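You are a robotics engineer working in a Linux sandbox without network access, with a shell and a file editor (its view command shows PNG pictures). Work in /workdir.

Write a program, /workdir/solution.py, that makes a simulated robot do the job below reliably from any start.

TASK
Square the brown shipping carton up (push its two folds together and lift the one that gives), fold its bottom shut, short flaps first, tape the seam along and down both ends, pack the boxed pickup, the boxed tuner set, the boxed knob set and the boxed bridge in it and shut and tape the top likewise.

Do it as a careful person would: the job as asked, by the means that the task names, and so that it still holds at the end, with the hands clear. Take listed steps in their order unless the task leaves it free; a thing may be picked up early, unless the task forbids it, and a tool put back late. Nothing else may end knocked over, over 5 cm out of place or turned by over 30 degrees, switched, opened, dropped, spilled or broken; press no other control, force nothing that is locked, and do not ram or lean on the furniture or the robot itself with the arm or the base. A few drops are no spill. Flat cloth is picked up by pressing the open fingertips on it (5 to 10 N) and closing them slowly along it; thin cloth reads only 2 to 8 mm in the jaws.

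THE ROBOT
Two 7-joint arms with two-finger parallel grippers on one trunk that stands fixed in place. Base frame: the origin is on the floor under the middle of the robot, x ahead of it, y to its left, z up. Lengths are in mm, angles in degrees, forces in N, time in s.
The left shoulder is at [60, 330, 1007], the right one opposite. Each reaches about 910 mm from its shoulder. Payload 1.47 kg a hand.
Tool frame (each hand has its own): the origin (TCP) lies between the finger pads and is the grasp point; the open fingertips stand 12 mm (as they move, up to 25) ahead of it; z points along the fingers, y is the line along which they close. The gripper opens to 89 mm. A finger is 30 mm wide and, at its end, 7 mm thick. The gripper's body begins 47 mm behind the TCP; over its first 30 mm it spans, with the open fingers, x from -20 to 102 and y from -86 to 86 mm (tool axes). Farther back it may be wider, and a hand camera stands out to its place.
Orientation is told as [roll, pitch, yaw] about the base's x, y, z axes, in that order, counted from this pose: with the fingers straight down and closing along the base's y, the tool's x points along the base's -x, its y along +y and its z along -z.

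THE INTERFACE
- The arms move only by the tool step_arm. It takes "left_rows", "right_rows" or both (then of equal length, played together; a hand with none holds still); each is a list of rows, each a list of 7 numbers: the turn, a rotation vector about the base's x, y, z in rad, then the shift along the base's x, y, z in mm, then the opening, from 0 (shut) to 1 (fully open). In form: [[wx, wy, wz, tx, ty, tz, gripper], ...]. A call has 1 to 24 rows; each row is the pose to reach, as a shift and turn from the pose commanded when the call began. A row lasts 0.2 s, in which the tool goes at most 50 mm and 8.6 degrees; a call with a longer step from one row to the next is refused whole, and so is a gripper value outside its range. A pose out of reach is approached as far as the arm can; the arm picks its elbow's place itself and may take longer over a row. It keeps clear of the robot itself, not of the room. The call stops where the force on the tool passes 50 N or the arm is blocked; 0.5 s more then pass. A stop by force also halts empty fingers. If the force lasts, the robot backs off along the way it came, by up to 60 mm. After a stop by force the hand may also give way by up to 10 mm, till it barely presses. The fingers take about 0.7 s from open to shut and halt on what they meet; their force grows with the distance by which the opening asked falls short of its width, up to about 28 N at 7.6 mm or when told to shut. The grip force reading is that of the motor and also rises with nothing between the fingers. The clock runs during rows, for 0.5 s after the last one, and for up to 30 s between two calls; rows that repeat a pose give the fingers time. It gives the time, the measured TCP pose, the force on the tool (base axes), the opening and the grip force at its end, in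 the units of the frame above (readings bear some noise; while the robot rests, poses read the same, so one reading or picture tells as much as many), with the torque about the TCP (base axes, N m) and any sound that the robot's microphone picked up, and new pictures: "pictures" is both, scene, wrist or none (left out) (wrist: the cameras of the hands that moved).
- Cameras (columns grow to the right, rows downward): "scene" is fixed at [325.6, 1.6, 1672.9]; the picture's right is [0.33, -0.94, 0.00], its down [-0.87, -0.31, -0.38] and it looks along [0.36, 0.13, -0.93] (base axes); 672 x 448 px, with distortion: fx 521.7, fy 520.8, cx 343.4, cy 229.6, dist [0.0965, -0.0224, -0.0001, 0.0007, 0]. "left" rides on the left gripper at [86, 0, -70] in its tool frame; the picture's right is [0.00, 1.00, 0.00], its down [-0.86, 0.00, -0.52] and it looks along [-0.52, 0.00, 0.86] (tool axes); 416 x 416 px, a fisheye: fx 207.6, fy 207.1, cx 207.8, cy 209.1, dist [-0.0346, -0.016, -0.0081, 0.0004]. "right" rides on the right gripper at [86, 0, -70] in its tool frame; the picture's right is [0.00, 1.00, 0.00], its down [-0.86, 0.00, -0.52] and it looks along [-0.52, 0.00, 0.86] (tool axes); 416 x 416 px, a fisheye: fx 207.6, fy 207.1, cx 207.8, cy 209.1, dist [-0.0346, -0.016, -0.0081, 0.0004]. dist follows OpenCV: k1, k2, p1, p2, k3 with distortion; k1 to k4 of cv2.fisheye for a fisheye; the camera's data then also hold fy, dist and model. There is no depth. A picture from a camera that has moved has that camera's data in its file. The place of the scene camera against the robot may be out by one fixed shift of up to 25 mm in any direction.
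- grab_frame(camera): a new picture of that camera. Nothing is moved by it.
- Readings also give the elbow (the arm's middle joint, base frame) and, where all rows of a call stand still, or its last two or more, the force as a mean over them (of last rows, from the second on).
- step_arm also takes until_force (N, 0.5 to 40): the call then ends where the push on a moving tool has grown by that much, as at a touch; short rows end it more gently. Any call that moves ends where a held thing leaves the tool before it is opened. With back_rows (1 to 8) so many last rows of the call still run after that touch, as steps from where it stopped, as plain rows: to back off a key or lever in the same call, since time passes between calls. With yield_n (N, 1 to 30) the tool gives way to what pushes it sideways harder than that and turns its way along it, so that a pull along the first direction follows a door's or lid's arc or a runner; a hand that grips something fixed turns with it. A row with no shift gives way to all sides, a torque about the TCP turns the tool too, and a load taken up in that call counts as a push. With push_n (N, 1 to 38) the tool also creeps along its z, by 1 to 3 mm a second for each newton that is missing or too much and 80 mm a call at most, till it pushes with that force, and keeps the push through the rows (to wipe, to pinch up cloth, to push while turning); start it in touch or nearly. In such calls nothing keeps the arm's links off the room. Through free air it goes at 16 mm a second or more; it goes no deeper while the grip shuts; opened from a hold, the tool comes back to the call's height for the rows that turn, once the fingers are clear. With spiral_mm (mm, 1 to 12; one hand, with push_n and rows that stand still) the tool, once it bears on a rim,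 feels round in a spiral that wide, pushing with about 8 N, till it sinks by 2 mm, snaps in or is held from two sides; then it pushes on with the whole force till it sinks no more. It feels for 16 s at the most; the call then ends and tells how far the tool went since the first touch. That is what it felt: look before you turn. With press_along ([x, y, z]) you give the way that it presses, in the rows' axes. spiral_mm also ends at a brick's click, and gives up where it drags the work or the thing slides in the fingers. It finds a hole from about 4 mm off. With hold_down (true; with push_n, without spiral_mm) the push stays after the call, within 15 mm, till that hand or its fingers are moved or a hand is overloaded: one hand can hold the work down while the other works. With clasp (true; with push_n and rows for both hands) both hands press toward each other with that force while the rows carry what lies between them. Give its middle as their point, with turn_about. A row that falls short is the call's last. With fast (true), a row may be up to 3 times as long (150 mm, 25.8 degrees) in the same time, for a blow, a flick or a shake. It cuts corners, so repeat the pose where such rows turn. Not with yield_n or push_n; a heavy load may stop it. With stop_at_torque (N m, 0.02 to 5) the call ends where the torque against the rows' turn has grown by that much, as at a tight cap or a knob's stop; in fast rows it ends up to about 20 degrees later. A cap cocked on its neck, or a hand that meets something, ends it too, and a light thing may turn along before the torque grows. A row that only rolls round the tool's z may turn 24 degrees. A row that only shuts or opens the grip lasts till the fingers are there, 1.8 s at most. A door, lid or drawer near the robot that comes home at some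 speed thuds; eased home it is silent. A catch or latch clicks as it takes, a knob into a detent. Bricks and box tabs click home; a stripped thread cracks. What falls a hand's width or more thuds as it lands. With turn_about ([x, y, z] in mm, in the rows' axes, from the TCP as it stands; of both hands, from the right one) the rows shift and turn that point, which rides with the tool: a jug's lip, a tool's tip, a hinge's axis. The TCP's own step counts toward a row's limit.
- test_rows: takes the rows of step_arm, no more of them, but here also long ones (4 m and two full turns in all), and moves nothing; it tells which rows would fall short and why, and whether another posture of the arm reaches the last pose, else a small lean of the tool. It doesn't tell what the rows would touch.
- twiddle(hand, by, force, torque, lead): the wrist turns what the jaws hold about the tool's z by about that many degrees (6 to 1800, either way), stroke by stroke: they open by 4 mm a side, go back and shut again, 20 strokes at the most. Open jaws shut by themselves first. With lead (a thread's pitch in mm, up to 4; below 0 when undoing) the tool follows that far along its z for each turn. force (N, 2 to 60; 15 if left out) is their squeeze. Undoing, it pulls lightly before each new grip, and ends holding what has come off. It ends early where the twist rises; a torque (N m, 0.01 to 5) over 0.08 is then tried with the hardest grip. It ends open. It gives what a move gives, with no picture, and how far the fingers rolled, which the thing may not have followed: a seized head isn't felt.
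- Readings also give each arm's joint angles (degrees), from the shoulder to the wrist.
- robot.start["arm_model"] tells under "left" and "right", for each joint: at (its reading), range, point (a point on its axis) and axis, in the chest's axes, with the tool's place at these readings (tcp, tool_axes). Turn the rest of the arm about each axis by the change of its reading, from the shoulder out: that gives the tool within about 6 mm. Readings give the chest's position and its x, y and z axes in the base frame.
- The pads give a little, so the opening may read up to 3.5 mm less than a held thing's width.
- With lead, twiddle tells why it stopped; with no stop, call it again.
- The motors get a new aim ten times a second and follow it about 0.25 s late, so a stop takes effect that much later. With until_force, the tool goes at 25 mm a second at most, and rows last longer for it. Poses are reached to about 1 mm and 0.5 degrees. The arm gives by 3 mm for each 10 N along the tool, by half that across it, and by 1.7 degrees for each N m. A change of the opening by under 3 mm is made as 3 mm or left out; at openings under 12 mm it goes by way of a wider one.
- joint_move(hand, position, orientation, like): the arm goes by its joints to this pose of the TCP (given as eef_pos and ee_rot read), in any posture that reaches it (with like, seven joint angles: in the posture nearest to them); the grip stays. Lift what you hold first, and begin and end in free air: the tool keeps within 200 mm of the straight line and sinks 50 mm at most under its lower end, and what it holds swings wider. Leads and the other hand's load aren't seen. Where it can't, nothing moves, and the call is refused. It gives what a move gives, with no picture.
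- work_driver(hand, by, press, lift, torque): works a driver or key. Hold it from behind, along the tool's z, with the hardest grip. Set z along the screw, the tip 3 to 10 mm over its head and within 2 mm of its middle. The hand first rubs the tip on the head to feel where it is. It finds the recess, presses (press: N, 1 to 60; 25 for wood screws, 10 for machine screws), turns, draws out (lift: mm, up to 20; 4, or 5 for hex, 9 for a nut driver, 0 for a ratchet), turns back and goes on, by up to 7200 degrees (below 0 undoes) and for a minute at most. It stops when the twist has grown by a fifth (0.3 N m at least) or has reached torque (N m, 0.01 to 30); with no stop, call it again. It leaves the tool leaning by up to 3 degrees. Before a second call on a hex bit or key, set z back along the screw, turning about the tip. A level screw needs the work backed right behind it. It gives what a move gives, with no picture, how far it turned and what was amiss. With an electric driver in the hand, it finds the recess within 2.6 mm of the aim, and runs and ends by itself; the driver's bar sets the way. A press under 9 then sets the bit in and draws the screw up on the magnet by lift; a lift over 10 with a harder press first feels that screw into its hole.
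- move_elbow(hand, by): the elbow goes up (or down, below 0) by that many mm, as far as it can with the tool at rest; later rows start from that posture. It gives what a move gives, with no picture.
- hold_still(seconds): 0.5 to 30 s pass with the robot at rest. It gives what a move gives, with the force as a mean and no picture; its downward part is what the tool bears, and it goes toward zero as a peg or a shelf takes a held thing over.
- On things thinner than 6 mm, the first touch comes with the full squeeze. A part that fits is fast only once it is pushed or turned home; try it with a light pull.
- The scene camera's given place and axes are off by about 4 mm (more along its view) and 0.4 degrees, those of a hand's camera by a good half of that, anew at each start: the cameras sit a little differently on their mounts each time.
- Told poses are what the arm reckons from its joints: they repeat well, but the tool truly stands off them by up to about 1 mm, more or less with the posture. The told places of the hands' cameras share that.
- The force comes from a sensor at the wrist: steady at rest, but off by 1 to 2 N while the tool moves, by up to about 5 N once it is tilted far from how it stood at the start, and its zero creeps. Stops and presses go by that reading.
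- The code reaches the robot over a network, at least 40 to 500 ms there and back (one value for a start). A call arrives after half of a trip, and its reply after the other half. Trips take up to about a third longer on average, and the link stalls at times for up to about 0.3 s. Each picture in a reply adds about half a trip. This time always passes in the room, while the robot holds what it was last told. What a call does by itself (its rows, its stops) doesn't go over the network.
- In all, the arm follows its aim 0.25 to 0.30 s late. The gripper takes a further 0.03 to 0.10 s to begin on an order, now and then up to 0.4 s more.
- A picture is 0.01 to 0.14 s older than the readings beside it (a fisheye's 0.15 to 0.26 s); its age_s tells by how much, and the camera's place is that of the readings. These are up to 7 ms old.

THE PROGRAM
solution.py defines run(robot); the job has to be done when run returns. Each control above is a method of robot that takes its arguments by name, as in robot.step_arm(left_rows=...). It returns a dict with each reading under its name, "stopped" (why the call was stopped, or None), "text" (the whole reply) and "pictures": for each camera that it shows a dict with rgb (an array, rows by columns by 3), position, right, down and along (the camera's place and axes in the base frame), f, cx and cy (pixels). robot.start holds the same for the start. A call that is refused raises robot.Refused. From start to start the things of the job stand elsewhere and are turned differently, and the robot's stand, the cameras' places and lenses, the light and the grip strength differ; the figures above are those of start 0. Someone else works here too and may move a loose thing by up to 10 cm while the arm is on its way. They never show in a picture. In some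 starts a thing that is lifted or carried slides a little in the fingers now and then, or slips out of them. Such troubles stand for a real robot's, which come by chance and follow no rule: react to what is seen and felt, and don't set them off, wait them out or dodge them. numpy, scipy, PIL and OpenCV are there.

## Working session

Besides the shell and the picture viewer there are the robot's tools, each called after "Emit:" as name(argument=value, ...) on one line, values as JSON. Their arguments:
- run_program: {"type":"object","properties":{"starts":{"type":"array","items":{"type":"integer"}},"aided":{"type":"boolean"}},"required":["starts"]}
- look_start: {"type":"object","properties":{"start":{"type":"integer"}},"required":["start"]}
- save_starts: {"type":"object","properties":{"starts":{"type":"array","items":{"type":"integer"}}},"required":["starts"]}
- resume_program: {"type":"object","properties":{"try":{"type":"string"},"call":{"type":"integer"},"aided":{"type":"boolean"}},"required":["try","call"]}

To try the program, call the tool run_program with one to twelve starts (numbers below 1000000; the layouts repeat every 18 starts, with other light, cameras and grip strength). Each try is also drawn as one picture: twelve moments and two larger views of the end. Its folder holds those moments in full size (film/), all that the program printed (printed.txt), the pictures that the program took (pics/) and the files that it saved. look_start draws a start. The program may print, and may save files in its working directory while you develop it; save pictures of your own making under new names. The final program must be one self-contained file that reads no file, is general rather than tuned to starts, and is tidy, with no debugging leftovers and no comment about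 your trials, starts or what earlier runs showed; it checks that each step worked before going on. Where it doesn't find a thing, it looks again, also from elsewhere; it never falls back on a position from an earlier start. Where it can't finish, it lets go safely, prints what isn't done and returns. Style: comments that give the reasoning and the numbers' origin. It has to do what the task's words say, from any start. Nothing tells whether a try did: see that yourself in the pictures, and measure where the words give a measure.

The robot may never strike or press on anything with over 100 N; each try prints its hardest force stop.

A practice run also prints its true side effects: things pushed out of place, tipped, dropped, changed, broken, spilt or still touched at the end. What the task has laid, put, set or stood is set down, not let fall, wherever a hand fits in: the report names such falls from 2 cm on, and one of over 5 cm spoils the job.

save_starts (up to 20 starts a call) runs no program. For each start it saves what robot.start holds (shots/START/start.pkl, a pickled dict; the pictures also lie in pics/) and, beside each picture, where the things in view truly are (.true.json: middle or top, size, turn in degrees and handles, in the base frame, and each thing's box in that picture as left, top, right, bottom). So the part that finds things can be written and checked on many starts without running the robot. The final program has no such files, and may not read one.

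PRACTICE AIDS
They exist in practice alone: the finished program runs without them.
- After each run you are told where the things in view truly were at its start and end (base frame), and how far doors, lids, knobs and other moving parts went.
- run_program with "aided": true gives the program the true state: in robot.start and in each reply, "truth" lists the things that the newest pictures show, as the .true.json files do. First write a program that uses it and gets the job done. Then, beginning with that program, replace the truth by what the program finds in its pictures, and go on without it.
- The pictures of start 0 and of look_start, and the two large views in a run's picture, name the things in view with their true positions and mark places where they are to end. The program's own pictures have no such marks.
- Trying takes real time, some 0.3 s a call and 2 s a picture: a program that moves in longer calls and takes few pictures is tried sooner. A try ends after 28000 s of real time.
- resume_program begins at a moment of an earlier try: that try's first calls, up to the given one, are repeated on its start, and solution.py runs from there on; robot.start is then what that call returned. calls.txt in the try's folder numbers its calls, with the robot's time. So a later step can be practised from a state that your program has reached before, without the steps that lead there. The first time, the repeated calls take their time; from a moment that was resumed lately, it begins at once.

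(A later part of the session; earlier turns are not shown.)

```bash
cd /workdir && cat src/p2_plan.py
```

```text
# ------------------------------------------------------------------ planning

def block_outline(place, long, wide):
    """Points round a block's footprint."""
    steps = np.linspace(-0.5, 0.5, 7)
    return np.array([place.at(a * long, b * wide) for a in steps for b in steps if 0.5 in (abs(a), abs(b))])


def gun_outline(gun):
    """Points round the gun as it lies: handle, roll and head (u is the roll's side)."""
    handle = [(e, u) for e in np.linspace(HANDLE_END, 20, 8) for u in (-HANDLE_HALF, HANDLE_HALF)]
    roll = [(ROLL[0] + ROLL_RADIUS * cos(a), -ROLL[1] + ROLL_RADIUS * sin(a)) for a in range(0, 360, 20)]
    head = [(140, 15), (175, 0), (195, -33), (183, -46), (140, -25)]
    return np.array([gun.at(e, u) for e, u in handle + roll + head])


def packing_pose(carton):
    """The most that packing asks of an arm: a box above the flaps at the far end."""
    return entry_pose(stack_pose(carton, *BOXES['tuner set'], FLOOR, 14), FLOOR)


def cheapest(places, quick, slow):
    """The place with the least sum of two costs; the slow one is only worked out where it can matter."""
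    best, least = None, math.inf
    for cost, place in sorted(((quick(place), place) for place in places), key=lambda pair: pair[0]):
        if cost >= least:
            break
        cost += slow(place)
        if cost < least:
            best, least = place, cost
    return best


class Bench:
    """What stands on the table, as last seen."""

    def __init__(self, mat, leaflet):
        # The table ends 25 mm before the mat and 20 to its right; to its left lie loose guitar parts.
        self.front, self.left = mat.c[0] - MAT_DEEP, mat.c[1] + MAT_WIDE
        self.area = (self.front - 25, mat.c[1] - MAT_WIDE - 20), (leaflet.c[0] + 30, self.left + 170)
        self.leaflet = leaflet
        self.gun, self.boxes = None, dict.fromkeys(BOXES)       # the boxes that are still to be packed

    def before_leaflet(self, points):
        """The room between points and the leaflet, which leans back."""
        return np.min((self.leaflet.c - points) @ (self.leaflet.e - 0.2 * Z))

    def box_outlines(self, but=None):
        return [block_outline(box, *box.size[:2]) for name, box in self.boxes.items() if name != but]

    def squaring_place(self, flat, mirror, goal):
        """The nearest place where the fingers have room at both folds."""
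        outlines = [gun_outline(self.gun), *self.box_outlines()]

        def crowding(place):
            corners = block_outline(place, 2 * HALF_HIGH, 2 * FLAT_WIDE + 80)
            total = 0.02 * place.off(flat) + 4 * (place.off(flat) > 1)
            total += max(0, 3 - flat.towards(place, 0.5).gap(outlines[0], FLAT_DEEP, FLAT_WIDE))
            for outline in outlines:
                # A finger stands 8 mm off its fold and is 30 wide; the pair spans 90.
                room = min(place.gap(outline, FLAT_DEEP, FLAT_WIDE), place.gap(outline, 45, FLAT_WIDE + 40))
                total += float(np.interp(room, [-200, 3, 6, 20], [410, 6, 2, 0]))
            total += max(0, self.front + 20 - corners[:, 0].min())      # flaps may overhang, walls not
            total += 0.3 * max(0, corners[:, 1].max() - self.left - 100)
            return total + 0.5 * max(0, abs(place.yaw + 5) - 15)

        def awkwardness(place):
            total = sum(strain(hand, beside_fold(place, side, 120)) for hand, side in HANDS.items())
            total += self.tightness(tips(place.at(0, -65 * mirror, 20), leaning(-mirror * place.u, 32), 0.7, -PAD))
            return 0.3 * (total + pitches(*(lying_place(place, mirror), goal)[::mirror])[0])

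        return cheapest((Place(flat.c[0] + dx, flat.c[1] + dy, TABLE, flat.yaw + turned)
                         for dx in range(-120, 41, 10) for dy in range(-90, 91, 10)
                         for turned in (0, -20, -10, -5, 5, 10, 20)), crowding, awkwardness)

    def standing_places(self, z):
        places = (Place(x, y, z, yaw) for x in range(360, 601, 10) for y in range(-160, 201, 10)
                  for yaw in (-18, -12, -6, 0))
        return [place for place in places if place.c[0] > self.front + 90 and place.c[1] < self.left]

    def taping_place(self, z, now=None):
        """Where the gun reaches both ends of the carton; it stays where it is `now` if that will do."""
        gun, boxes = gun_outline(self.gun), self.box_outlines()

        def crowding(place):
            total = max(0, 95 - place.gap(gun, HALF_LONG, HALF_WIDE))
            for box in boxes:
                gap = place.gap(box, HALF_LONG, HALF_WIDE)
                total += max(0, 30 - gap) + 0.05 * max(0, 75 - gap)
            total += max(0, self.front + HALF_LONG - place.c[0]) + max(0, 255 - self.before_leaflet(place.raised(TABLE).c))
            total += max(0, place.c[1] + 60 - self.left) - 4 * (place is now)
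            return total + 0.01 * abs(place.c[1] - 30) + 0.01 * abs(place.c[0] - 500) + 0.1 * abs(place.yaw + 6)

        def awkwardness(place):
            rollers = ((HALF_LONG + 25, LID + 12, FAR_PITCH), (-HALF_LONG - 12, LID + 12, NEAR_PITCH),
                       (-HALF_LONG - 12, LID - 50, NEAR_PITCH), (-HALF_LONG - 32, LID + 50, 55))
            total = sum(strain('right', gun_pose(place.at(e, 0, up), place.e, pitch)) for e, up, pitch in rollers) / 2
            total += strain('left', holding_pose(place, 50))
            if self.boxes:
                cost, back, _ = pitches(place, place)
                total += cost + self.tightness(*map(clasp(place.raised(UPRIGHT + 20), back, HALF_WIDE + 25), (1, -1)))
                total += sum(strain(hand, packing_pose(place)) for hand in HANDS)
            return 0.3 * total

        return cheapest(self.standing_places(z) + ([now] if now else []), crowding, awkwardness)

    def packing_place(self, name, carton):
        """Where to slide the carton so that a box can be fetched, or None."""
        gun, boxes = gun_outline(self.gun), np.vstack(self.box_outlines())
        box = self.boxes[name].c[None]

        def cost(place):
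            return 0.2 * place.off(carton) - min(230, place.gap(box, HALF_LONG, HALF_WIDE))

        free = (place for place in sorted(self.standing_places(UPRIGHT), key=cost)
                if place.gap(gun, HALF_LONG, HALF_WIDE) > 50
                and min(carton.towards(place, k / 5).gap(boxes, HALF_LONG, HALF_WIDE) for k in range(1, 6)) > 8)
        return next((place for place in itertools.islice(free, 0, 200, 20) if self.way_to(name, place)), None)

    def way_to(self, name, carton):
        """(hand, pose, None) to grasp a box, (hand, pose, last pose) to slide it first, or None."""
        grasp = self.pick(self.boxes[name], carton)
        if grasp and grasp[0] > 4:
            return (*grasp[1:], None)
        return self.pull(name, carton)

    def hand_room(self, pose, carton=None, but=None):
        """How far the hand stays from all but the box that it goes for."""
        points = hand_outline(pose)
        gaps = [Place(*self.gun.at(42, -14), self.gun.yaw).gap(points, 154, 31, GUN_HALF),
                Place(*self.gun.at(ROLL[0], -ROLL[1]), self.gun.yaw).gap(points, 52, 55, GUN_HALF),
                self.before_leaflet(points)]
        gaps += [box.gap(points, *box.size / 2) for name, box in self.boxes.items() if name != but]
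        if carton:
            gaps.append(carton.raised(TABLE).gap(points, HALF_LONG + 3, HALF_WIDE + 3, LID + LONG_RISE + LONG_FLAP))
        return min(gaps)

    def tightness(self, *poses):
        """A cost for poses of a hand that have less than 15 mm of room."""
        return sum(2 * max(0, 15 - self.hand_room(pose)) for pose in poses)

    def pick(self, box, carton):
        """(room, hand, pose) of the best grasp across the box, or None.

        The hand may lean by 12 degrees at most: more, and the higher finger
        misses the box's side, or the box hangs askew in the carton.
        """
        long, wide, high = box.size
        best = None
        for hand, side, lean in itertools.product(HANDS, (1, -1), (0, 6, 12)):
            home = -unit(from_shoulder(hand, box.c) * (1, 1, 0))
            R = turn(np.cross(Z, home), lean) @ leaning(side * box.e)
            pose = tips(box.at(side * (HAND_BACK - long / 2), 0, high / 2 - GRIP_DEPTH), R, wide / JAWS)
            pose = Pose(pose.p, R, (wide + 20) / JAWS)
            if stretch(hand, pose) < 634 and abs(twist(hand, pose)) < 165 and stretch(hand, packing_pose(carton)) < 638:
                room = self.hand_room(pose, carton, box.name)
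                merit = min(room, 20) - 0.3 * lean - 0.005 * stretch(hand, pose)
                if best is None or merit > best[0]:
                    best = merit, room, hand, pose
        return best and best[1:]

    def pull(self, name, carton):
        """(hand, first pose, last pose) to slide a box to where it can be grasped, or None."""
        box = self.boxes[name]
        long, wide, high = box.size
        others = np.vstack([gun_outline(self.gun), block_outline(carton, 2 * HALF_LONG, 2 * HALF_WIDE),
                            *self.box_outlines(but=name)])
        goals = []
        for far, way in itertools.product(range(30, 211, 30), range(0, 360, 20)):
            goal = Place(*(box.c + far * (turn(Z, way) @ X)), box.yaw)
            tight = min(box.towards(goal, share).gap(others, long / 2, wide / 2) for share in (0.25, 0.5, 0.75, 1))
            inside = self.front + 50 < goal.c[0] and goal.c[1] < max(box.c[1], self.left + 40)
            grasp = inside and self.pick(box.at_place(goal), carton)
            if grasp and grasp[0] > 6:
                goals.append((0.1 * far - min(grasp[0], 20) + 2 * max(0, 6 - tight), goal))
        for _, goal in sorted(goals, key=lambda g: g[0])[:12]:
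            ways = []
            for hand, lean, heading in itertools.product(HANDS, (0, 15, 25, 35, 45), range(-135, 136, 45)):
                home = -unit(from_shoulder(hand, box.c) * (1, 1, 0))
                R = turn(np.cross(Z, home), lean) @ leaning(turn(Z, heading) @ -home)
                poses = [touching(place.at(z=high / 2), Z, R, 0.0) for place in (box, goal)]
                if max(stretch(hand, pose) for pose in poses) < 632:
                    room = min(self.hand_room(pose, carton, name) for pose in poses)
                    ways.append((min(room, 25) - 0.2 * lean - 0.02 * abs(heading), room, hand, poses))
            if ways:
                _, room, hand, poses = max(ways, key=lambda w: w[0])
                if room > 5:
                    return (hand, *poses)
        return None
```

```bash
cd /workdir && sed -n 1,300p src/p3_steps.py
```

```text
# ------------------------------------------------------------------ the carton

def press(arms, hand, normal, force, free, stiffness, limit=12.0):
    """Go on against a surface until it pushes back with about `force`.

    `free` is the force read in free air. Tells how far the hand had to go.
    """
    gone = 0.0
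    for _ in range(6):
        missing = force - (arms.force(hand) - free) @ normal
        if abs(missing) < 0.25 * force:
            return gone
        step = float(np.clip(missing / stiffness, -4, 4))
        gone += step
        if abs(gone) > limit:
            break
        arms.move(**{hand: shifted(arms.aim[hand], -step * normal)})
    raise Trouble('the %s hand does not feel the surface where it was seen' % hand)


def on_top(flat, side, height):
    return tips(flat.at(0, 110 * side, height), leaning(side * flat.u), 0.7)


def beside_fold(flat, side, height):
    return tips(flat.at(0, (FLAT_WIDE + 8) * side, height), leaning(side * flat.u), 0.7, -PAD)


def slide_flat(arms, flat, goal):
    """Press on the flat carton's walls and take it along: pads grip twice as well as the table."""
    # Along the line in which they close, the fingers give and creep by about 10 mm.
    goal = Place(*(goal.c + np.clip((goal.c - flat.c) @ flat.e, -10, 10) * flat.e), goal.yaw)
    free = {h: arms.force(h) for h in HANDS}
    arms.both(lambda s: on_top(flat, s, 2 * BOARD), mm=6)
    for h in HANDS:
        press(arms, h, Z, 7, free[h], 3)
    height = {side: arms.aim[h].p[2] - tip_length(0.7) - TABLE for h, side in HANDS.items()}
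    arms.both(lambda s: [on_top(flat.towards(goal, k / 4), s, height[s]) for k in range(1, 5)], mm=10, degrees=2)
    arms.both(lambda s: on_top(goal, s, 60), mm=15)


def clasp(place, pitch, half):
    """Fingertips on both long walls, `half` from the middle, the hands pitched about u."""
    def pose(side):
        # Leaning out by 35 degrees clears the flaps. Pitched back, a hand also has to lean out
        # further than its shoulder lies, or it comes in line with its forearm and the wrist locks.
        out = side * place.u
        reach = from_shoulder('left' if side > 0 else 'right', place.c)
        most = np.clip(bearing((reach @ place.e, -reach @ out)) + 2, 35, 58)
        R = leaning(out, np.interp(pitch, [-25, 0], [most, 35]), up=cos(pitch) * Z + sin(pitch) * place.e)
        return tips(place.c + half * out, R, 0.7, edge=-PAD)
    return pose


SQUEEZE = HALF_WIDE - 5     # the arms' give makes 5 mm about 10 N, ten times the carton's weight
TURN_HEIGHT = TABLE + 175   # the flaps' corners swing 165 round the middle of the walls


def pitches(back_at, ahead_at):
    """(strain, pitch back, pitch ahead) for a quarter turn between two places.

    Pitched back too far, a hand comes in line with its forearm; pitched ahead
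    too far, it is out of reach.
    """
    def cost(back):
        return sum(strain(hand, clasp(place, pitch, SQUEEZE)(side)) for hand, side in HANDS.items()
                   for place, pitch in ((back_at, back), (ahead_at, back + 90))) + 0.01 * abs(back + 25)
    return min((cost(back), back, back + 90) for back in range(-50, -4, 5))


def lying_place(flat, mirror):
    """Where squaring up leaves the carton, on a short wall."""
    return Place(*flat.at(0, 25 * mirror, HALF_LONG), flat.yaw)


def quarter_turn(arms, start, goal, first, last):
    """Clasp the carton at `start`, lift it, pitch it and set it down at `goal`."""
    def through(steps, **speed):
        arms.both(lambda s: [clasp(*step)(s) for step in steps], **speed)

    through([(start, first, SQUEEZE)], mm=4)
    carried = [(start.towards(goal, k / 15).raised(TURN_HEIGHT + 30 * sin(12 * k)), first + (last - first) * k / 15,
                SQUEEZE) for k in range(16)]
    through(carried + [(goal.raised(goal.c[2] + 12), last, SQUEEZE)], mm=20)
    down = goal.raised(goal.c[2] - 3)
    through([(down, last, SQUEEZE)], mm=4)
    through([(down, last, HALF_WIDE + 6), (down, last, HALF_WIDE + 25)], mm=7)


def square_up(arms, flat, mirror, goal):
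    """Open the flat carton to a tube and stand it at `goal`, bottom up.

    `mirror` is 1 where the short panel on top lies to the left, else -1.
    The carton is a four-bar linkage. Pushed together, both folds rise round the
    crease beneath. Its creases keep only about 0.6 of a bend, so they are bent
    on to 135 degrees before the tube is rolled on to a short wall.
    """
    u = mirror * flat.u

    def folds(opened, tilt, squeeze, sink, long_lean, short_lean, shift):
        crease = flat.c + (shift - 30) * u + 3 * Z
        give = 3 * min(1, opened / 60) - squeeze
        long = crease + 210 * (cos(tilt) * u + sin(tilt) * Z) + give * u
        short = crease + 150 * (sin(opened - tilt) * Z - cos(opened - tilt) * u) - give * u
        long[2] = max(long[2] - sink / 3, TABLE + 2)
        short[2] = max(short[2] - sink, TABLE + 2 + 2 * PAD * sin(short_lean))
        return {mirror: tips(long, leaning(u, long_lean), 0.7, -PAD),
                -mirror: tips(short, leaning(-u, short_lean), 0.7, -PAD)}

    def through(stages, **speed):
        arms.both(lambda s: [folds(*stage)[s] for stage in stages], **speed)

    def span():
        return norm(arms.pose('left').p - arms.pose('right').p)

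    def push():
        return (arms.force('left') - arms.force('right')) @ flat.u / 2

    if arms.both(lambda s: beside_fold(flat, s, 2), mm=5, until=6):
        raise Trouble('a finger came down on something beside the folds')
    # Lying flat, the linkage is near its dead point. It starts to give, slowly, at 25 to
    # 38 N once the folds are free to rise. A millimetre a side adds up to 3 N.
    squeeze = 17
    for _ in range(4):
        through([(0, 0, squeeze, 0, 0, 0, 0)], mm=5)
        if push() > 30:
            break
        squeeze += min(4, (34 - push()) / 2)
    flat_span = span()
    through([(opened, opened * 5 / 12, squeeze, 0, 0, 0, 0) for opened in (3, 6, 6, 6, 6, 6, 8, 10, 12, 12, 12, 15, 18)])
    squeeze -= 4        # which the folds' own way makes up for
    for _ in range(10):
        through([(24, 10, squeeze, 0, 0, 0, 0)] * 4)
        if span() < flat_span - 5:      # 8 mm at 24 degrees
            break
        squeeze += float(np.clip((44 - push()) / 4, 0, 2.5))
    else:
        through([(0, 0, 10, 0, 0, 0, 0), (0, 0, -8, 0, 0, 0, 0)], mm=6)
        raise Trouble('the folds did not give')
    through([(30, 12.5, 10, 3, 0, 0, 0), (36, 15, 5, 6, 0, 0, 0),
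             (42, 18, 3, 7, 0, 0, 0), (60, 26, 2, 8, 4, 4, 15), (75, 33, 2, 9, 8, 8, 30), (90, 41, 2, 10, 12, 12, 50),
             (105, 50, 2, 10, 12, 12, 70), (120, 59, 2, 10, 12, 12, 90), (135, 68, 2, 10, 12, 12, 110),
             (137, 69, 2, 10, 12, 12, 110)], mm=20, degrees=4)
    through([(135, 76, 2, 10, 12, 22, 120), (126, 82, 2, 10, 12, 28, 125), (116, 87, 2, 10, 12, 32, 130)],
            mm=20, degrees=4)
    through([(108, 89, 2, 10, 12, 32, 130), (100, 90, 2, 10, 12, 32, 130), (95, 90, 2, 10, 12, 32, 130)],
            mm=20, degrees=4)
    # It would sag the way it came, so the hand on that side stays while the other moves up.
    free = 'right' if mirror == 1 else 'left'
    arms.move(mm=4, **{free: shifted(arms.aim[free], 15 * Z - 25 * u)})
    lying = lying_place(flat, mirror)
    first, last = pitches(*(lying, goal)[::mirror])[1:][::mirror]
    steps = [(60, 0.2, 82, 100), (40, 0.45, 81, 100), (20, 0.7, 80, 95), (0, 1, 80, 90)]
    arms.both(lambda s: [clasp(lying.raised(lying.c[2] + up), share * first, guard if s == mirror else other)(s)
                         for up, share, guard, other in steps], mm=20, degrees=5)
    quarter_turn(arms, lying, goal, first, last)


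def turn_over(arms, carton, goal):
    """Two quarter turns, holding the walls 20 mm from their middle towards the open top.

    That keeps the hands above the gun and the boxes when the carton stands low.
    """
    _, last, first = pitches(goal, carton)
    lying = Place(*goal.at(-30)[:2], TABLE + HALF_LONG, goal.yaw)
    for start, end in ((carton.raised(ON_FLAPS - 20), lying), (lying, goal.raised(UPRIGHT + 20))):
        arms.both(lambda s: [clasp(start.raised(start.c[2] + 70), 20, HALF_WIDE + 40)(s),
                             clasp(start, first, HALF_WIDE + 12)(s)], mm=25)
        quarter_turn(arms, start, end, first, last)


def slide_carton(arms, carton, goal):
    """Clasp the upright carton and slide it over the table."""
    start, end = carton.raised(UPRIGHT + 20), goal.raised(UPRIGHT + 20)
    arms.both(lambda s: [clasp(start.raised(UPRIGHT + 170), 0, HALF_WIDE + 40)(s),
                         clasp(start, 0, HALF_WIDE + 12)(s)], mm=25)
    arms.both(clasp(start, 0, SQUEEZE), mm=4)
    arms.both(lambda s: [clasp(start.towards(end, k / 3), 0, SQUEEZE)(s) for k in (1, 2, 3)], mm=12, degrees=3)
    arms.both(lambda s: [clasp(end, 0, HALF_WIDE + off)(s) for off in (6, 25)], mm=7)


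def on_flap(carton, out, hinge, rise_, angle, along):
    """A point on the outside of a flap bent in by `angle`, and the normal there."""
    normal = cos(angle) * out + sin(angle) * Z
    point = carton.c + hinge * out + rise_ * Z + along * (cos(angle) * Z - sin(angle) * out)
    return point + BOARD / 2 * normal, normal


def end_hands(carton):
    """The hand for each end of the carton: the far one goes to the nearer arm."""
    return {1: 'left', -1: 'right'} if carton.c[1] > 0 else {1: 'right', -1: 'left'}


def fold_short_flaps(arms, carton, starts, deepest):
    """Bend in one short flap and then the other, the free hand backing the light carton.

    They keep about half of a bend, so they go well past flat.
    """
    hands = end_hands(carton)
    # Both lean back, for reach and to miss each other.
    folding = {1: leaning(carton.e, -15), -1: leaning(carton.e, -25)}
    backing = {1: leaning(carton.e, -8), -1: leaning(carton.e, -45)}

    def flap(end, angle, along, off=0):
        point, normal = on_flap(carton, end * carton.e, SHORT_HINGE, SHORT_RISE, angle, along)
        return touching(point + off * normal, normal, folding[end], 0.0)

    def wall(end, off, up=0):
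        return touching(carton.at(end * (HALF_LONG + off), 0, 30 + up), end * carton.e, backing[end], 0.0)

    def aside(end, pose):
        return shifted(pose, 110 * HANDS[hands[end]] * carton.u)

    def fold(end):
        start = starts[end]
        way = [flap(end, a, 62) for a in np.linspace(start, max(60, start), 8)]
        arms.move(mm=12, **{hands[end]: way})
        # From here on the push is mostly downward. The way back follows the same arc,
        # because going straight up would drag the carton along.
        way = [flap(end, a, 62 - (a - 60) / 10) for a in np.linspace(max(60, start), deepest[end], 8)]
        arms.move(mm=12, **{hands[end]: way + way[-1:] * 3, hands[-end]: wall(-end, 30)})
        arms.move(mm=20, **{hands[end]: way[::-2] + [flap(end, 40, 62), flap(end, 10, 80, 10)]})

    first = flap(1, starts[1], 62, 18)
    arms.move(**{hands[1]: [aside(1, flap(1, 0, 115, 20)), shifted(first, 25 * Z), first],
                 hands[-1]: [aside(-1, wall(-1, 50, 130)), wall(-1, 30, 30), wall(-1, 12)]})
    arms.move(mm=6, **{hands[-1]: wall(-1, 1)})
    fold(1)
    arms.move(mm=25, **{hands[1]: [wall(1, 18, 50), wall(1, 12)],
                        hands[-1]: [flap(-1, 0, 40, 35), flap(-1, starts[-1], 62, 15)]})
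    arms.move(mm=6, **{hands[1]: wall(1, 2)})
    fold(-1)
    arms.move(**{hands[end]: aside(end, flap(end, 0, 115, 20)) for end in (1, -1)})


def fold_long_flaps(arms, carton, starts):
    """Crease the long flaps one after the other while the short ones are held down."""
    def edge(side, angle, up):
        point, _ = on_flap(carton, side * carton.u, LONG_HINGE, LONG_RISE, angle, LONG_FLAP)
        return tips(point + up * Z, leaning(side * carton.u, 15 + max(0, angle) * 2 / 3), 0.7, edge=-4)

    def face(side, angle, along, off=0):
        point, normal = on_flap(carton, side * carton.u, LONG_HINGE, LONG_RISE, angle, along)
        return touching(point + off * normal, normal, leaning(side * carton.u, 45), 0.7)

    def crease(hand, start):
        # Pushed on its face, the flap would shove the light carton away. Pressed
        # on its top edge, it folds with little push to the side.
        side = HANDS[hand]
        angles = np.linspace(start, max(45, start), 12)
        arms.move(mm=12, **{hand: [edge(side, start, 6)] + [edge(side, angle, -3.5) for angle in angles]})
        arms.move(mm=12, **{hand: [face(side, *step) for step in ((55, 66), (65, 60), (75, 56), (85, 54), (95, 54))]})

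    def over_short_flaps(height):
        return tips(carton.at(0, 32, SHORT_RISE + height), leaning(carton.u), 1.0)

    arms.move(left=[over_short_flaps(130), over_short_flaps(60)],
              right=[edge(-1, starts[1], 60), edge(-1, starts[1], 20)])
    arms.move(mm=10, left=over_short_flaps(2))
    crease('right', starts[1])
    # The right flap now holds the short ones, and the right hand the carton.
    arms.move(left=[over_short_flaps(115), edge(1, starts[0], 40), edge(1, starts[0], 20)])
    crease('left', starts[0])
    arms.both(lambda s: [face(s, angle, 54) for angle in (75, 60, 45, 30)] + [face(s, 20, 90, 50)], mm=20)


def holding_pose(carton, height):
    """A finger over each long flap at the near end, 30 mm from the seam.

    The hand leans away to the near left, which leaves the far half to the gun.
    """
    return tips(carton.at(-57, 0, LID + height), leaning(turn(Z, 129) @ carton.e, 45), 1.0, edge=PAD)


def hold_shut(arms, carton):
    """The left hand holds both long flaps down."""
    above = holding_pose(carton, 70)
    # Leaning sideways first keeps the hand out of line with its forearm, where the wrist is singular.
    arms.move(left=[Pose(above.p + 40 * Z, leaning(carton.u, 45)), above])
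    free = arms.force('left')
    arms.move(mm=10, left=holding_pose(carton, -4))
    press(arms, 'left', Z, 11, free, 2)


# ------------------------------------------------------------------ the gun

# The gun's pitch: the angle from the seam ahead of it (towards the robot) up to
# its handle. The blade meets the surface under the roller from 47 degrees on
# where the roller runs down a wall, so it passes the near wall at less.
FAR_PITCH, NEAR_PITCH = 102, 35


def gun_pose(roller, e, pitch):
    """The pose of a gun that stands on edge with its roller's middle at `roller`."""
    x = cos(pitch) * e - sin(pitch) * Z
    R = axes(np.cross(Z, e), x)
    return Pose(roller - R @ ROLLER, R)
```

```bash
cd /workdir && sed -n 300,540p src/p3_steps.py
```

```text
def gun_grasp(place):
    return Pose(place.c + 2 * Z, leaning(place.e), 0.55)


class Gun:
    """The tape gun, from when the right hand takes it until it is put back."""

    def __init__(self, arms, eyes):
        self.arms, self.eyes = arms, eyes
        self.home = self.seat = None        # where it belongs, and its pose in the tool frame

    def move(self, poses, **speed):
        """Move the gun, rather than the hand, through the poses."""
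        turns = [pose.R @ self.seat.R.T for pose in poses]
        self.arms.move(right=[Pose(pose.p - R @ self.seat.p, R) for pose, R in zip(poses, turns)], **speed)

    def check_seat(self, most=math.inf):
        """See how it now sits in the jaws; its roller may have strayed by `most` mm."""
        seat = self.eyes.gun_seat(self.seat)
        self.seat = seat or self.seat
        strayed = norm(self.seat.p + self.seat.R @ ROLLER - ROLLER) if seat else math.inf
        if strayed > most:
            raise Trouble('the gun has slid in the jaws')

    @staticmethod
    def rolling_up(place):
        """From lying to upright. Lifted flat, its weight would swing it down in the
        jaws, so it is first rolled up on the table over the rim of its roller."""
        pivot = place.at(0, -ROLLER[1] - ROLLER_RADIUS, -GUN_HALF - 2)
        rolled = [Pose(pivot + turn(place.e, a) @ (place.c - pivot), turn(place.e, a) @ leaning(place.e))
                  for a in (0, 5, 15, 25, 35, 45, 55, 70)]
        return rolled[:-1] + [Pose(rolled[-2].p + 30 * Z, rolled[-1].R), gun_pose(place.at(150, -10, 90), place.e, 30)]

    def take(self, place):
        arms = self.arms
        if arms.move(mm=5, until=6, right=gun_grasp(place)):
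            raise Trouble('the fingers came down on the gun')
        arms.grip('right', 0.0)
        if abs(arms.width('right') - 2 * HANDLE_HALF + 2) > 3:
            arms.grip('right', 0.55)
            raise Trouble("the jaws did not find the gun's handle")
        arms.holding['right'] = 'gun'
        self.seat = Pose(2 * Z, np.eye(3))
        self.move(self.rolling_up(place)[1:], mm=25, degrees=5)

    def put_back(self):
        way = self.rolling_up(self.home)[::-1]
        self.move([shifted(way[0], 60 * Z), way[0]])
        self.check_seat()
        self.move(way[1:], mm=20, degrees=5)
        self.arms.holding['right'] = None
        self.arms.grip('right', 0.55)
        self.arms.move(right=shifted(self.arms.aim['right'], 120 * Z))

    def lift_off(self, carton):
        """From anywhere along the strip: off the wall, up, and away to the right."""
        hand = self.arms.aim['right']
        along, _, up = (hand.p + hand.R @ (self.seat.p + self.seat.R @ ROLLER) - carton.c) @ carton.R
        clear = shifted(hand, 18 * np.sign(along) * (abs(along) > HALF_LONG - 10) * carton.e)
        above = within_reach('right', shifted(clear, max(0, LID + 60 - up) * Z))
        self.arms.move(mm=6, right=clear)
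        self.arms.move(mm=30, right=[above, shifted(above, -150 * carton.u + 40 * (along < 0) * carton.e)])

    def tape(self, carton):
        """One strip: up the far wall, along the seam, down the near wall, cut."""
        arms, e = self.arms, carton.e
        error = np.zeros(3)     # what the roller felt: where the carton is, against where it was seen

        def roller(along, up, pitch, facing, force):
            """The roller on the carton at (along, up), where its surface is turned by
            `facing` from the far wall's (0) over the top's (90) to the near wall's (180)."""
            normal = cos(facing) * e + sin(facing) * Z
            pose = gun_pose(carton.at(along, 0, up) + ROLLER_RADIUS * normal + error, e, pitch)
            # Arm and grip give at the roller: 1.6 N/mm along the gun and 0.59 across
            # it, and the gun's own weight lowers it by up to 3 mm.
            x, y = pose.R[:, 0], pose.R[:, 1]
            return shifted(pose, -force * (x * (normal @ x) / 1.6 + y * (normal @ y) / 0.59) - 3 * cos(pitch) * y)

        def feel(facing, pitch, force):
            """Press on with this force. On the top that corrects the height, elsewhere the place along the seam."""
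            normal = cos(facing) * e + sin(facing) * Z
            across = sin(pitch + facing) ** 2
            gone = press(arms, 'right', normal, force, free, 1 / (across / 0.59 + (1 - across) / 1.6))
            error[:] -= gone * (Z if facing == 90 else e / cos(facing))
            return abs(gone)

        def round_near_edge(*facings):
            return [roller(1 - HALF_LONG, top, 45 - facing / 18, facing, 5) for facing in facings]

        def behind(aside, height):
            return touching(carton.at(50, aside, top + height), Z, leaning(carton.u, 30), 0.6)

        top, foot = LID, LID - 50
        self.move([gun_pose(carton.at(150, -120, top + 10), e, 75), gun_pose(carton.at(140, -20, top), e, 95)],
                  mm=30, degrees=6)
        self.check_seat(18)
        self.move([roller(HALF_LONG + 14, foot, FAR_PITCH, 0, 0)], mm=20)
        self.check_seat(18)
        free = arms.force('right')
        self.move([roller(HALF_LONG, foot, FAR_PITCH, 0, 4.5)], mm=4)
        feel(0, FAR_PITCH, 4.5)
        self.move([roller(HALF_LONG, top - 8, 100, 0, 4.5)], mm=8)
        if 'rip' not in arms.heard:
            raise Trouble('no tape came off the roll')
        self.move([roller(HALF_LONG, top - 2, 100, 0, 4.5)]
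                  + [roller(HALF_LONG - 1, top, 100 - f / 3, f, 4.5 + f / 45) for f in range(15, 91, 15)]
                  + [roller(35, top, 64, 90, 6.5)], mm=8, degrees=4)
        self.check_seat(45)
        feel(90, 64, 6.5)
        # The tape now holds the flaps. The left hand makes way for the gun and then
        # holds the carton behind it, on the seam, so that the roller can't turn it.
        held = arms.aim['left']
        arms.move(left=[shifted(held, 40 * Z + 20 * carton.u), shifted(held, 50 * Z + 110 * carton.u), behind(130, 50)])
        self.move([roller(-30, top, 52, 90, 6), roller(-90, top, 42, 90, 5.5)], mm=10, degrees=4)
        arms.move(left=[behind(8, 30), behind(8, 12)])
        unloaded = arms.force('left')
        arms.move(mm=5, left=behind(8, -6))
        press(arms, 'left', Z, 15, unloaded, 2.5)
        feel(90, 42, 5.5)
        # If the edge is a few mm nearer than thought, the roller hangs on it and then jumps
        # off it, which leaves the tape loose. So the edge is felt half way round.
        self.move(round_near_edge(90, 105, 120, 135), mm=5, degrees=4)
        feel(135, 37.5, 5)
        self.move(round_near_edge(150, 165, 180), mm=5, degrees=4)
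        for _ in range(3):      # again, if the roller was found off the wall at the foot
            self.move([roller(-HALF_LONG, top - 10, NEAR_PITCH, 180, 5)], mm=6)
            feel(180, NEAR_PITCH, 5)
            self.move([roller(-HALF_LONG, foot, NEAR_PITCH, 180, 5)], mm=6)
            if feel(180, NEAR_PITCH, 5) < 3:
                break
        for pitch in (48, 55, 60, 65):
            self.move([roller(-HALF_LONG, foot, pitch, 180, 5)], degrees=3)
            if 'snap' in arms.heard:
                break
        else:
            raise Trouble('the blade did not cut the tape')
        self.lift_off(carton)
        arms.move(left=behind(60, 80))


# ------------------------------------------------------------------ the boxes

GRIP_DEPTH = 15     # the knuckles of a hand that sets a box on the floor are then level with the hinges
HAND_BACK = 60      # a box's end sticks out this far behind the fingers, just beyond the hand's back
INSIDE_LONG = HALF_LONG - BOARD
CEILING = UPRIGHT + SHORT_RISE - BOARD / 2      # the underside of the shut short flaps
CARRY_HEIGHT = 1000.0


def slide_box(arms, hand, first, last):
    """Press on a box's top and take it along."""
    free = arms.force(hand)
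    arms.move(mm=5, **{hand: shifted(first, -2 * Z)})
    press(arms, hand, Z, 6, free, 2.2)
    arms.move(mm=12, **{hand: shifted(arms.aim[hand], last.p - first.p)})
    arms.move(**{hand: [shifted(last, 20 * Z), over(hand, last)]})


def over(hand, pose, height=CARRY_HEIGHT):
    return within_reach(hand, shifted(pose, (height - pose.p[2]) * Z))


def grasp_box(arms, hand, box, grasp):
    wide = box.size[1]
    if arms.move(mm=5, until=5, **{hand: grasp}):
        raise Trouble('the fingers came down on the ' + box.name)
    arms.grip(hand, (wide - 5.5) / JAWS)        # about 20 N, which spares the thin card
    if abs(arms.width(hand) - wide) > 3.5:
        arms.grip(hand, grasp.grip)
        raise Trouble('the jaws did not find the ' + box.name)
    arms.holding[hand] = box.name
    lifted = Pose(grasp.p, grasp.R)
    arms.move(mm=25, **{hand: [shifted(lifted, 60 * Z), over(hand, lifted)]})


def return_box(arms, hand, grasp):
    """Set a held box down where it was taken."""
    held = Pose(grasp.p, grasp.R)
    arms.move(**{hand: over(hand, arms.aim[hand])})
    arms.move(**{hand: arms.swing(hand, over(hand, held)) + [shifted(held, 40 * Z)]})
    arms.move(mm=5, until=5, **{hand: shifted(held, -3 * Z)})
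    arms.holding[hand] = None
    arms.grip(hand, grasp.grip)


def stack_pose(carton, size, end, level, gap, back=HAND_BACK):
    """The hand's pose that sets a box on `level`, `gap` from the wall at that end.

    The camera is over the carton's middle. Between the rigid walls the knuckles
    let the jaws open to 54 mm, and to 57 with the hand 14 degrees askew, which
    the 52 mm pickup needs to come free.
    """
    _, wide, high = size
    skew = 14 if wide > 51 else 0
    point = carton.at(end * (INSIDE_LONG - gap - back * cos(skew) - wide / 2 * sin(skew)))
    point[2] = level + high - GRIP_DEPTH
    R = leaning(turn(Z, skew) @ (-end * carton.e))
    return Pose(tips(point, R, wide / JAWS).p, R)


def entry_pose(seat, level):
    """Over the seat, with the box 12 mm above the open flaps."""
    return shifted(seat, (UPRIGHT + LONG_RISE + LONG_FLAP + 12 - level) * Z)


def set_box(arms, hand, box, carton, end, level, back, slack):
    """Lower the box until it is borne, at most `slack` over `level`, and let go. Tells on what level it rests."""
    wide = box.size[1]
    clear = stack_pose(carton, box.size, end, level, 14, back)
    # The two lower boxes leave 10 mm between them only if each lies against its end
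    # wall. So each is moved up to the wall, which at worst pushes the carton a little.
    seat = stack_pose(carton, box.size, end, level, -2 if level < FLOOR + 10 else 5, back)
    arms.move(mm=20, **{hand: entry_pose(clear, level)})
    if not arms.move(mm=8, until=6, **{hand: shifted(clear, max(FLOOR + 50 - level, 15) * Z)}):
        arms.move(mm=5, **{hand: shifted(seat, max(FLOOR + 46 - level, 12) * Z)})
        arms.move(mm=5, until=6, **{hand: shifted(seat, -12 * Z)})
    short = arms.pose(hand).p[2] - seat.p[2]
    if short > slack:
        arms.move(mm=15, **{hand: entry_pose(arms.aim[hand], level + short)})
        raise Trouble('the %s met something %.0f mm over its place' % (box.name, short))
    arms.holding[hand] = None
    arms.grip(hand, (wide + 3.3) / JAWS)
    arms.move(mm=8, **{hand: shifted(arms.aim[hand], 24 * Z)})
    # Once the fingers are over the box they shut, which draws the knuckles in from the flaps.
    arms.grip(hand, min(0.3, (wide - 8) / JAWS))
    if arms.width(hand) > wide - 5:
        arms.holding[hand] = box.name
        raise Trouble('the %s came up with the fingers' % box.name)
    arms.move(mm=20, **{hand: [shifted(arms.aim[hand], -14 * end * carton.e + 20 * Z), over(hand, clear)]})
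    # Up to 14 mm come from the box sitting lower in the jaws, not from what it rests on.
    return level + short * (short > 14)
```

```bash
cd /workdir && cat src/p4_run.py src/p1_truth.py
```

```text
# ------------------------------------------------------------------ the job

class Job:
    def __init__(self, robot):
        self.arms = Arms(robot)
        self.eyes = Eyes(robot, self.arms)
        self.bench = self.carton = self.flaps = None

    def survey(self):
        for hand, side in HANDS.items():
            self.arms.joint_move(hand, Pose(np.array([520, 200 * side, 1060.0]), leaning(side * Y)))
        self.eyes.snap('survey', (), True)
        self.flat, self.mirror = self.eyes.flat()
        self.bench = self.eyes.bench()
        print(self.bench.front, self.bench.left, self.bench.back, self.bench.gun, self.bench.boxes)

    def look_pose(self, side):
        return Pose(self.carton.at(0, 100 * side, 215), leaning(side * self.carton.u, 25), 1.0)

    def look(self, tag, snap=True):
        arms = self.arms
        arms.move(**{h: over(h, arms.aim[h], max(arms.aim[h].p[2], self.carton.c[2] + 165)) for h in HANDS})
        arms.move(**{h: arms.swing(h, self.look_pose(side)) for h, side in HANDS.items()})
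        for h in HANDS:
            arms.elbow_up(h)
        if snap:
            self.carton, self.flaps = self.eyes.carton(self.carton, tag)

    def set_up(self):
        arms = self.arms
        for attempt in range(6):
            flat = self.flat
            self.carton = self.site = self.bench.taping_place(ON_FLAPS)
            goal = self.bench.squaring_place(flat, self.mirror, self.site)
            print('flat', flat, '->', goal)
            approach = on_top if goal.off(flat) > 1 else beside_fold
            arms.both(lambda s: [approach(flat, s, 120), approach(flat, s, 45)])
            self.flat, self.mirror = self.eyes.flat('low')
            if self.flat.off(flat) < 8:
                if approach is beside_fold:
                    print('site', self.site)
                    arms.both(lambda s: approach(self.flat, s, 20))
                    return square_up(arms, self.flat, self.mirror, self.site)
                arms.both(lambda s: approach(self.flat, s, 25))
                slide_flat(arms, self.flat, goal)
                flat = goal
            arms.both(lambda s: Pose(flat.at(0, 110 * s, 220), leaning(s * flat.u), 1.0))
            self.flat, self.mirror = self.eyes.flat()
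            self.bench = self.eyes.bench()
        raise Trouble('no place')

    def shut(self):
        self.look('open')
        fold_short_flaps(self.arms, self.carton, {-1: self.flaps['near'], 1: self.flaps['far']}, 125 if self.carton.c[2] > 830 else 114)
        self.look('short')
        fold_long_flaps(self.arms, self.carton, (self.flaps['left'], self.flaps['right']))

    def tape(self):
        arms = self.arms
        self.look('long')
        hold_shut(arms, self.carton)
        self.carton, self.flaps = self.eyes.carton(self.carton, 'held')
        place = self.bench.gun
        arms.move(right=[Pose(place.at(30, 0, 250), leaning(place.e - place.u), 0.55), Pose(place.at(30, 0, 150), leaning(place.e), 0.55)])
        arms.elbow_up('right')
        self.bench.gun = self.eyes.gun(place)
        gun = Gun(arms, self.eyes, self.bench.gun)
        gun.take()
        gun.tape(self.carton)
        gun.put_back()
        self.look('taped')
        c = self.carton
        hands = {1: 'left', -1: 'right'} if c.c[1] > 0 else {1: 'right', -1: 'left'}
        ways = {}
        for end, h in hands.items():
            side = HANDS[h]
            pose = within_reach(h, Pose(c.at(125 if end > 0 else -175, 70 * side, LID + 60), leaning(side * c.u + (1 if end > 0 else -0.3) * c.e), 1.0))
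            ways[h] = arms.swing(h, pose)
        arms.move(**ways)
        self.eyes.carton(c, 'ends')
        self.eyes.snap('end', (), True)
        self.look('after', False)

    def flip(self):
        turn_over(self.arms, self.carton, self.site)
        self.carton = self.site.raised(UPRIGHT)

    def shift(self, goal):
        if goal is None:
            raise Trouble('no room')
        print('shift', self.carton, '->', goal)
        self.look('shift')
        slide_carton(self.arms, self.carton, goal)
        self.carton = goal.raised(UPRIGHT)
        self.look('shifted')

    def fetch(self, name):
        """Find the box, grasp it and lift it; tells the hand."""
        arms, bench = self.arms, self.bench
        hand = None
        for attempt in range(7):
            box = bench.boxes[name] = self.eyes.box(name)
            way = bench.way_to(name, self.carton)
            print(name, box, way and way[0])
            if not way:
                self.shift(bench.packing_place(name, self.carton))
                continue
            hand, pose, pull = way
            self.park(hand)
            arms.move(**{hand: arms.swing(hand, over(hand, pose)) + [over(hand, pose, TABLE + 150)]})
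            try:
                if self.eyes.box(name, hands=[hand]).off(box) > 6:
                    raise Trouble('moved')
                arms.move(**{hand: shifted(pose, 30 * Z)})
                if self.eyes.box(name, hands=[hand]).off(box) > 6:
                    raise Trouble('moved')
                if pull:
                    print('  pull', hand, pose.p.round(), pull.p.round())
                    slide_box(arms, *way)
                    self.eyes.box(name, hands=[hand])
                    continue
                grasp_box(arms, hand, name, pose)
                del bench.boxes[name]
                return hand
            except Trouble as t:
                print('  retry', t)
                arms.holding[hand] = None
                arms.move(**{hand: over(hand, shifted(arms.aim[hand], 0, 0.8))})
                self.eyes.snap('lost ' + name, HANDS, True)
        raise Trouble('could not fetch ' + name)

    def stow(self, hand, name):
        arms = self.arms
        size, end = BOXES[name]
        seat = stack_pose(self.carton, name, self.level[end], 14)
        arms.move(**{hand: arms.swing(hand, over(hand, seat))})
        self.carton, _ = self.eyes.carton(self.carton, 'carry', [hand])
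        set_box(arms, hand, name, self.carton, self.level[end], self.eyes.held_box(hand, name))
        self.carton, _ = self.eyes.carton(self.carton, 'packed ' + name, [hand])
        t = self.eyes.T['boxed ' + name]
        print('  ', name, ((t['centre'] - self.carton.c) @ self.carton.R).round(), t['yaw'], t['tilt'])
        self.level[end] += size[2]

    def pack(self):
        self.level = {1: FLOOR, -1: FLOOR}
        self.look('pack')
        for name in BOXES:
            for attempt in range(3):
                hand = self.fetch(name)
                try:
                    self.stow(hand, name)
                    break
                except Trouble as t:
                    if 'left the' not in str(t): raise
                    print('  LOST', t, self.arms.pose(hand).p)
                    self.arms.holding[hand] = None
                    self.arms.move(**{hand: over(hand, shifted(self.arms.aim[hand], 0, 0.3))})
                    self.eyes.snap('lost ' + name, HANDS, True)
                    self.look('lost')
                    print(self.eyes.T['boxed ' + name])
                    if self.carton.gap(self.eyes.box(name).c[None], HALF_LONG, HALF_WIDE) < 0:
                        self.level[BOXES[name][1]] += BOXES[name][0][2]
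                        break
        best = self.bench.taping_place(UPRIGHT, self.carton)
        if best is not self.carton:
            self.shift(best)

    def park(self, busy):
        """The other hand makes room, and keeps the carton in view."""
        hand = 'left' if busy == 'right' else 'right'
        side = HANDS[hand]
        pose = Pose(self.carton.at(-60, 230 * side, 230), leaning(side * self.carton.u, 20), 1.0)
        if norm(pose.p - self.arms.aim[hand].p) > 30:
            self.arms.move(**{hand: self.arms.swing(hand, pose)})


def run(robot):
    job = Job(robot)
    try:
        for i, step in enumerate((job.survey, job.set_up, job.shut, job.tape, job.flip, job.pack, job.shut, job.tape)):
            print('==', step.__name__, job.arms.now['time'])
            step()
    except Trouble as t:
        print('TROUBLE', t, job.arms.now['time'])
        job.eyes.snap('trouble', scene=True); print(job.eyes.angles())
        if 'gun left' in str(t):
            job.arms.holding['right'] = None
            job.arms.move(**{h: shifted(job.arms.aim[h], (max(1060, job.arms.aim[h].p[2]) - job.arms.aim[h].p[2]) * Z) for h in HANDS})
            job.survey()


# ---- dev only: eyes that use the truth, but take the pictures that real eyes would
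import json
CN = 'brown shipping carton'


class Eyes:
    def __init__(self, robot, arms):
        self.robot, self.arms = robot, arms
        self.T = {}
        self.note(robot.start)
        self.ends = ('bottom', 'top')

    def note(self, o):
        tr = o.get('truth') or []
        if isinstance(tr, dict): tr = tr.get('things', [])
        for t in tr: self.T[t['name']] = t
        return tr

    def snap(self, tag, hands=HANDS, scene=False):
        for cam in list(hands) + ['scene'] * scene:
            o = self.robot.grab_frame(camera=cam); tr = self.note(o); c = o['pictures'][cam]
            self.n = getattr(self, 'n', 0) + 1
            open('views.jsonl', 'a').write(json.dumps(dict(tag=tag, cam=cam, position=list(map(float, c['position'])), truth=tr,
                now={k: v for k, v in self.arms.now.items() if k.startswith(('left_', 'right_', 'time'))})) + '\n')

    def angles(self):
        return ' '.join(f"{n[22:].replace(' flap','').replace('bottom','B').replace('top','T').replace(' wall','W').replace(' ','')}={t['now']:.0f}"
                        for n, t in sorted(self.T.items()) if n.startswith(CN) and 'now' in t and abs(t['now']) >= 1.5 and 'back wall' not in n and 'right wall' not in n)

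    def flat(self, tag=''):
        self.snap('flat' + tag)
        t = self.T[CN + ' back wall']; v = -unit(t['axis']); u = np.cross(Z, v); c = np.array(t['pivot']) + 180 * u
        m = 1 if v[0] > 0 else -1
        return Place(c[0], c[1], TABLE, bearing(m * v)), m

    def gun(self, prior=None, snap=True):
        if snap: self.snap('gun', ['right'])
        t = self.T['red tape gun']; yaw = t['yaw']
        return Place(*(np.array(t['centre']) + turn(Z, yaw) @ (-42, -17, 0))[:2], TABLE + GUN_HALF, yaw)

    def box(self, name, prior=None, hands=()):
        self.snap('box ' + name, hands)
        t = self.T['boxed ' + name]
        return Place(*t['centre'], t['yaw'])

    def bench(self):
        coil = self.T['wound copper coil']['centre']
        return Bench((coil[0] - 265, coil[1] - 175), max(765, coil[0] - 265 + 455, *(block_outline(self.box(n), *BOXES[n][0][:2])[:, 0].max() + 15 for n in BOXES)), self.gun(snap=False), {n: self.box(n) for n in BOXES})

    def carton(self, prior, tag='', hands=HANDS):
        self.snap('carton ' + tag, hands)
        r = self.T[CN]; yaw = wrap(r['yaw'], 180); P = Place(0, 0, 0, yaw)
        ins = np.array(self.T[CN + ' inside']['top']); rc = np.array(r['centre'])
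        c = rc + 76.5 * np.sign((ins - rc) @ P.u) * P.u
        W = [self.T[CN + ' ' + n + ' wall']['centre'] for n in ('left', 'right') if CN + ' ' + n + ' wall' in self.T]
        if len(W) == 2 and norm(np.mean(W, axis=0) - c) < 15: c = np.mean(W, axis=0)
        place = Place(c[0], c[1], prior.c[2], yaw); end = 'bottom' if prior.c[2] > 830 else 'top'
        F = {}
        for n in ('left', 'right', 'front', 'back'):
            t = self.T.get(f'{CN} {n} {end} flap')
            if t:
                d = (np.array(t['pivot']) - place.c) @ place.R
                F[('far' if d[0] > 0 else 'near') if abs(d[0]) > abs(d[1]) else ('left' if d[1] > 0 else 'right')] = t['now']
        print('  CARTON', tag, place, 'z', rc[2], 'tilt', r['tilt'], self.angles())
        return place, {k: F.get(k, 0) for k in ('near', 'far', 'left', 'right')}

    def held_box(self, hand, name):
        t = self.T['boxed ' + name]; p, R = self.arms.pose(hand)[:2]
        C = R.T @ (np.array(t['centre']) - p)
        print('  HELD', name, C.round(1), t['tilt'])
        return BOXES[name][0][0] / 2 - C[0]

    def remember_gun(self):
        self.snap('gun held 0', ['right'])

    def gun_seat(self):
        self.snap('gun held', ['right'])
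        t = self.T['red tape gun']; p, R = self.arms.pose('right')[:2]
        C = R.T @ (np.array(t['centre']) - p); H = R.T @ (np.array(t['handles'][0]) - p)
        d = math.degrees(math.atan2((C - H)[2], (C - H)[0])); Rg = turn(Y, -d); pg = C - Rg @ (42, C[1], 0)
        print('  SEAT', pg.round(1), round(d, 1))
        return Pose(pg, Rg)


_send = Arms._send
def _logged(self, rows, until):
    try:
        return _send(self, rows, until)
    finally:
        import sys
        f = sys._getframe(1)
        while f.f_code.co_name in ('move', 'both', 'grip', 'through', '_restore', '<lambda>'): f = f.f_back
        o = self.now; j = lambda v, n=0: ' '.join(f'{x:.{n}f}' for x in v)
        s = f"{o['time']:.1f} {f.f_code.co_name}:{f.f_lineno}"
        for h in rows[0]: s += f" |{h[0]} {j(o[h + '_eef_pos'])} F {j(o[h + '_ft_force'], 1)} w{o[h + '_grip_width']:.0f}/{o[h + '_grip_force']:.0f} q {j(o[h + '_joint angles'])}"
        open('moves.txt', 'a').write(s + ' ' + str(o.get('heard') or '') + ' ' + (o['stopped'] or '')[:75] + '\n')
Arms._send = _logged
```

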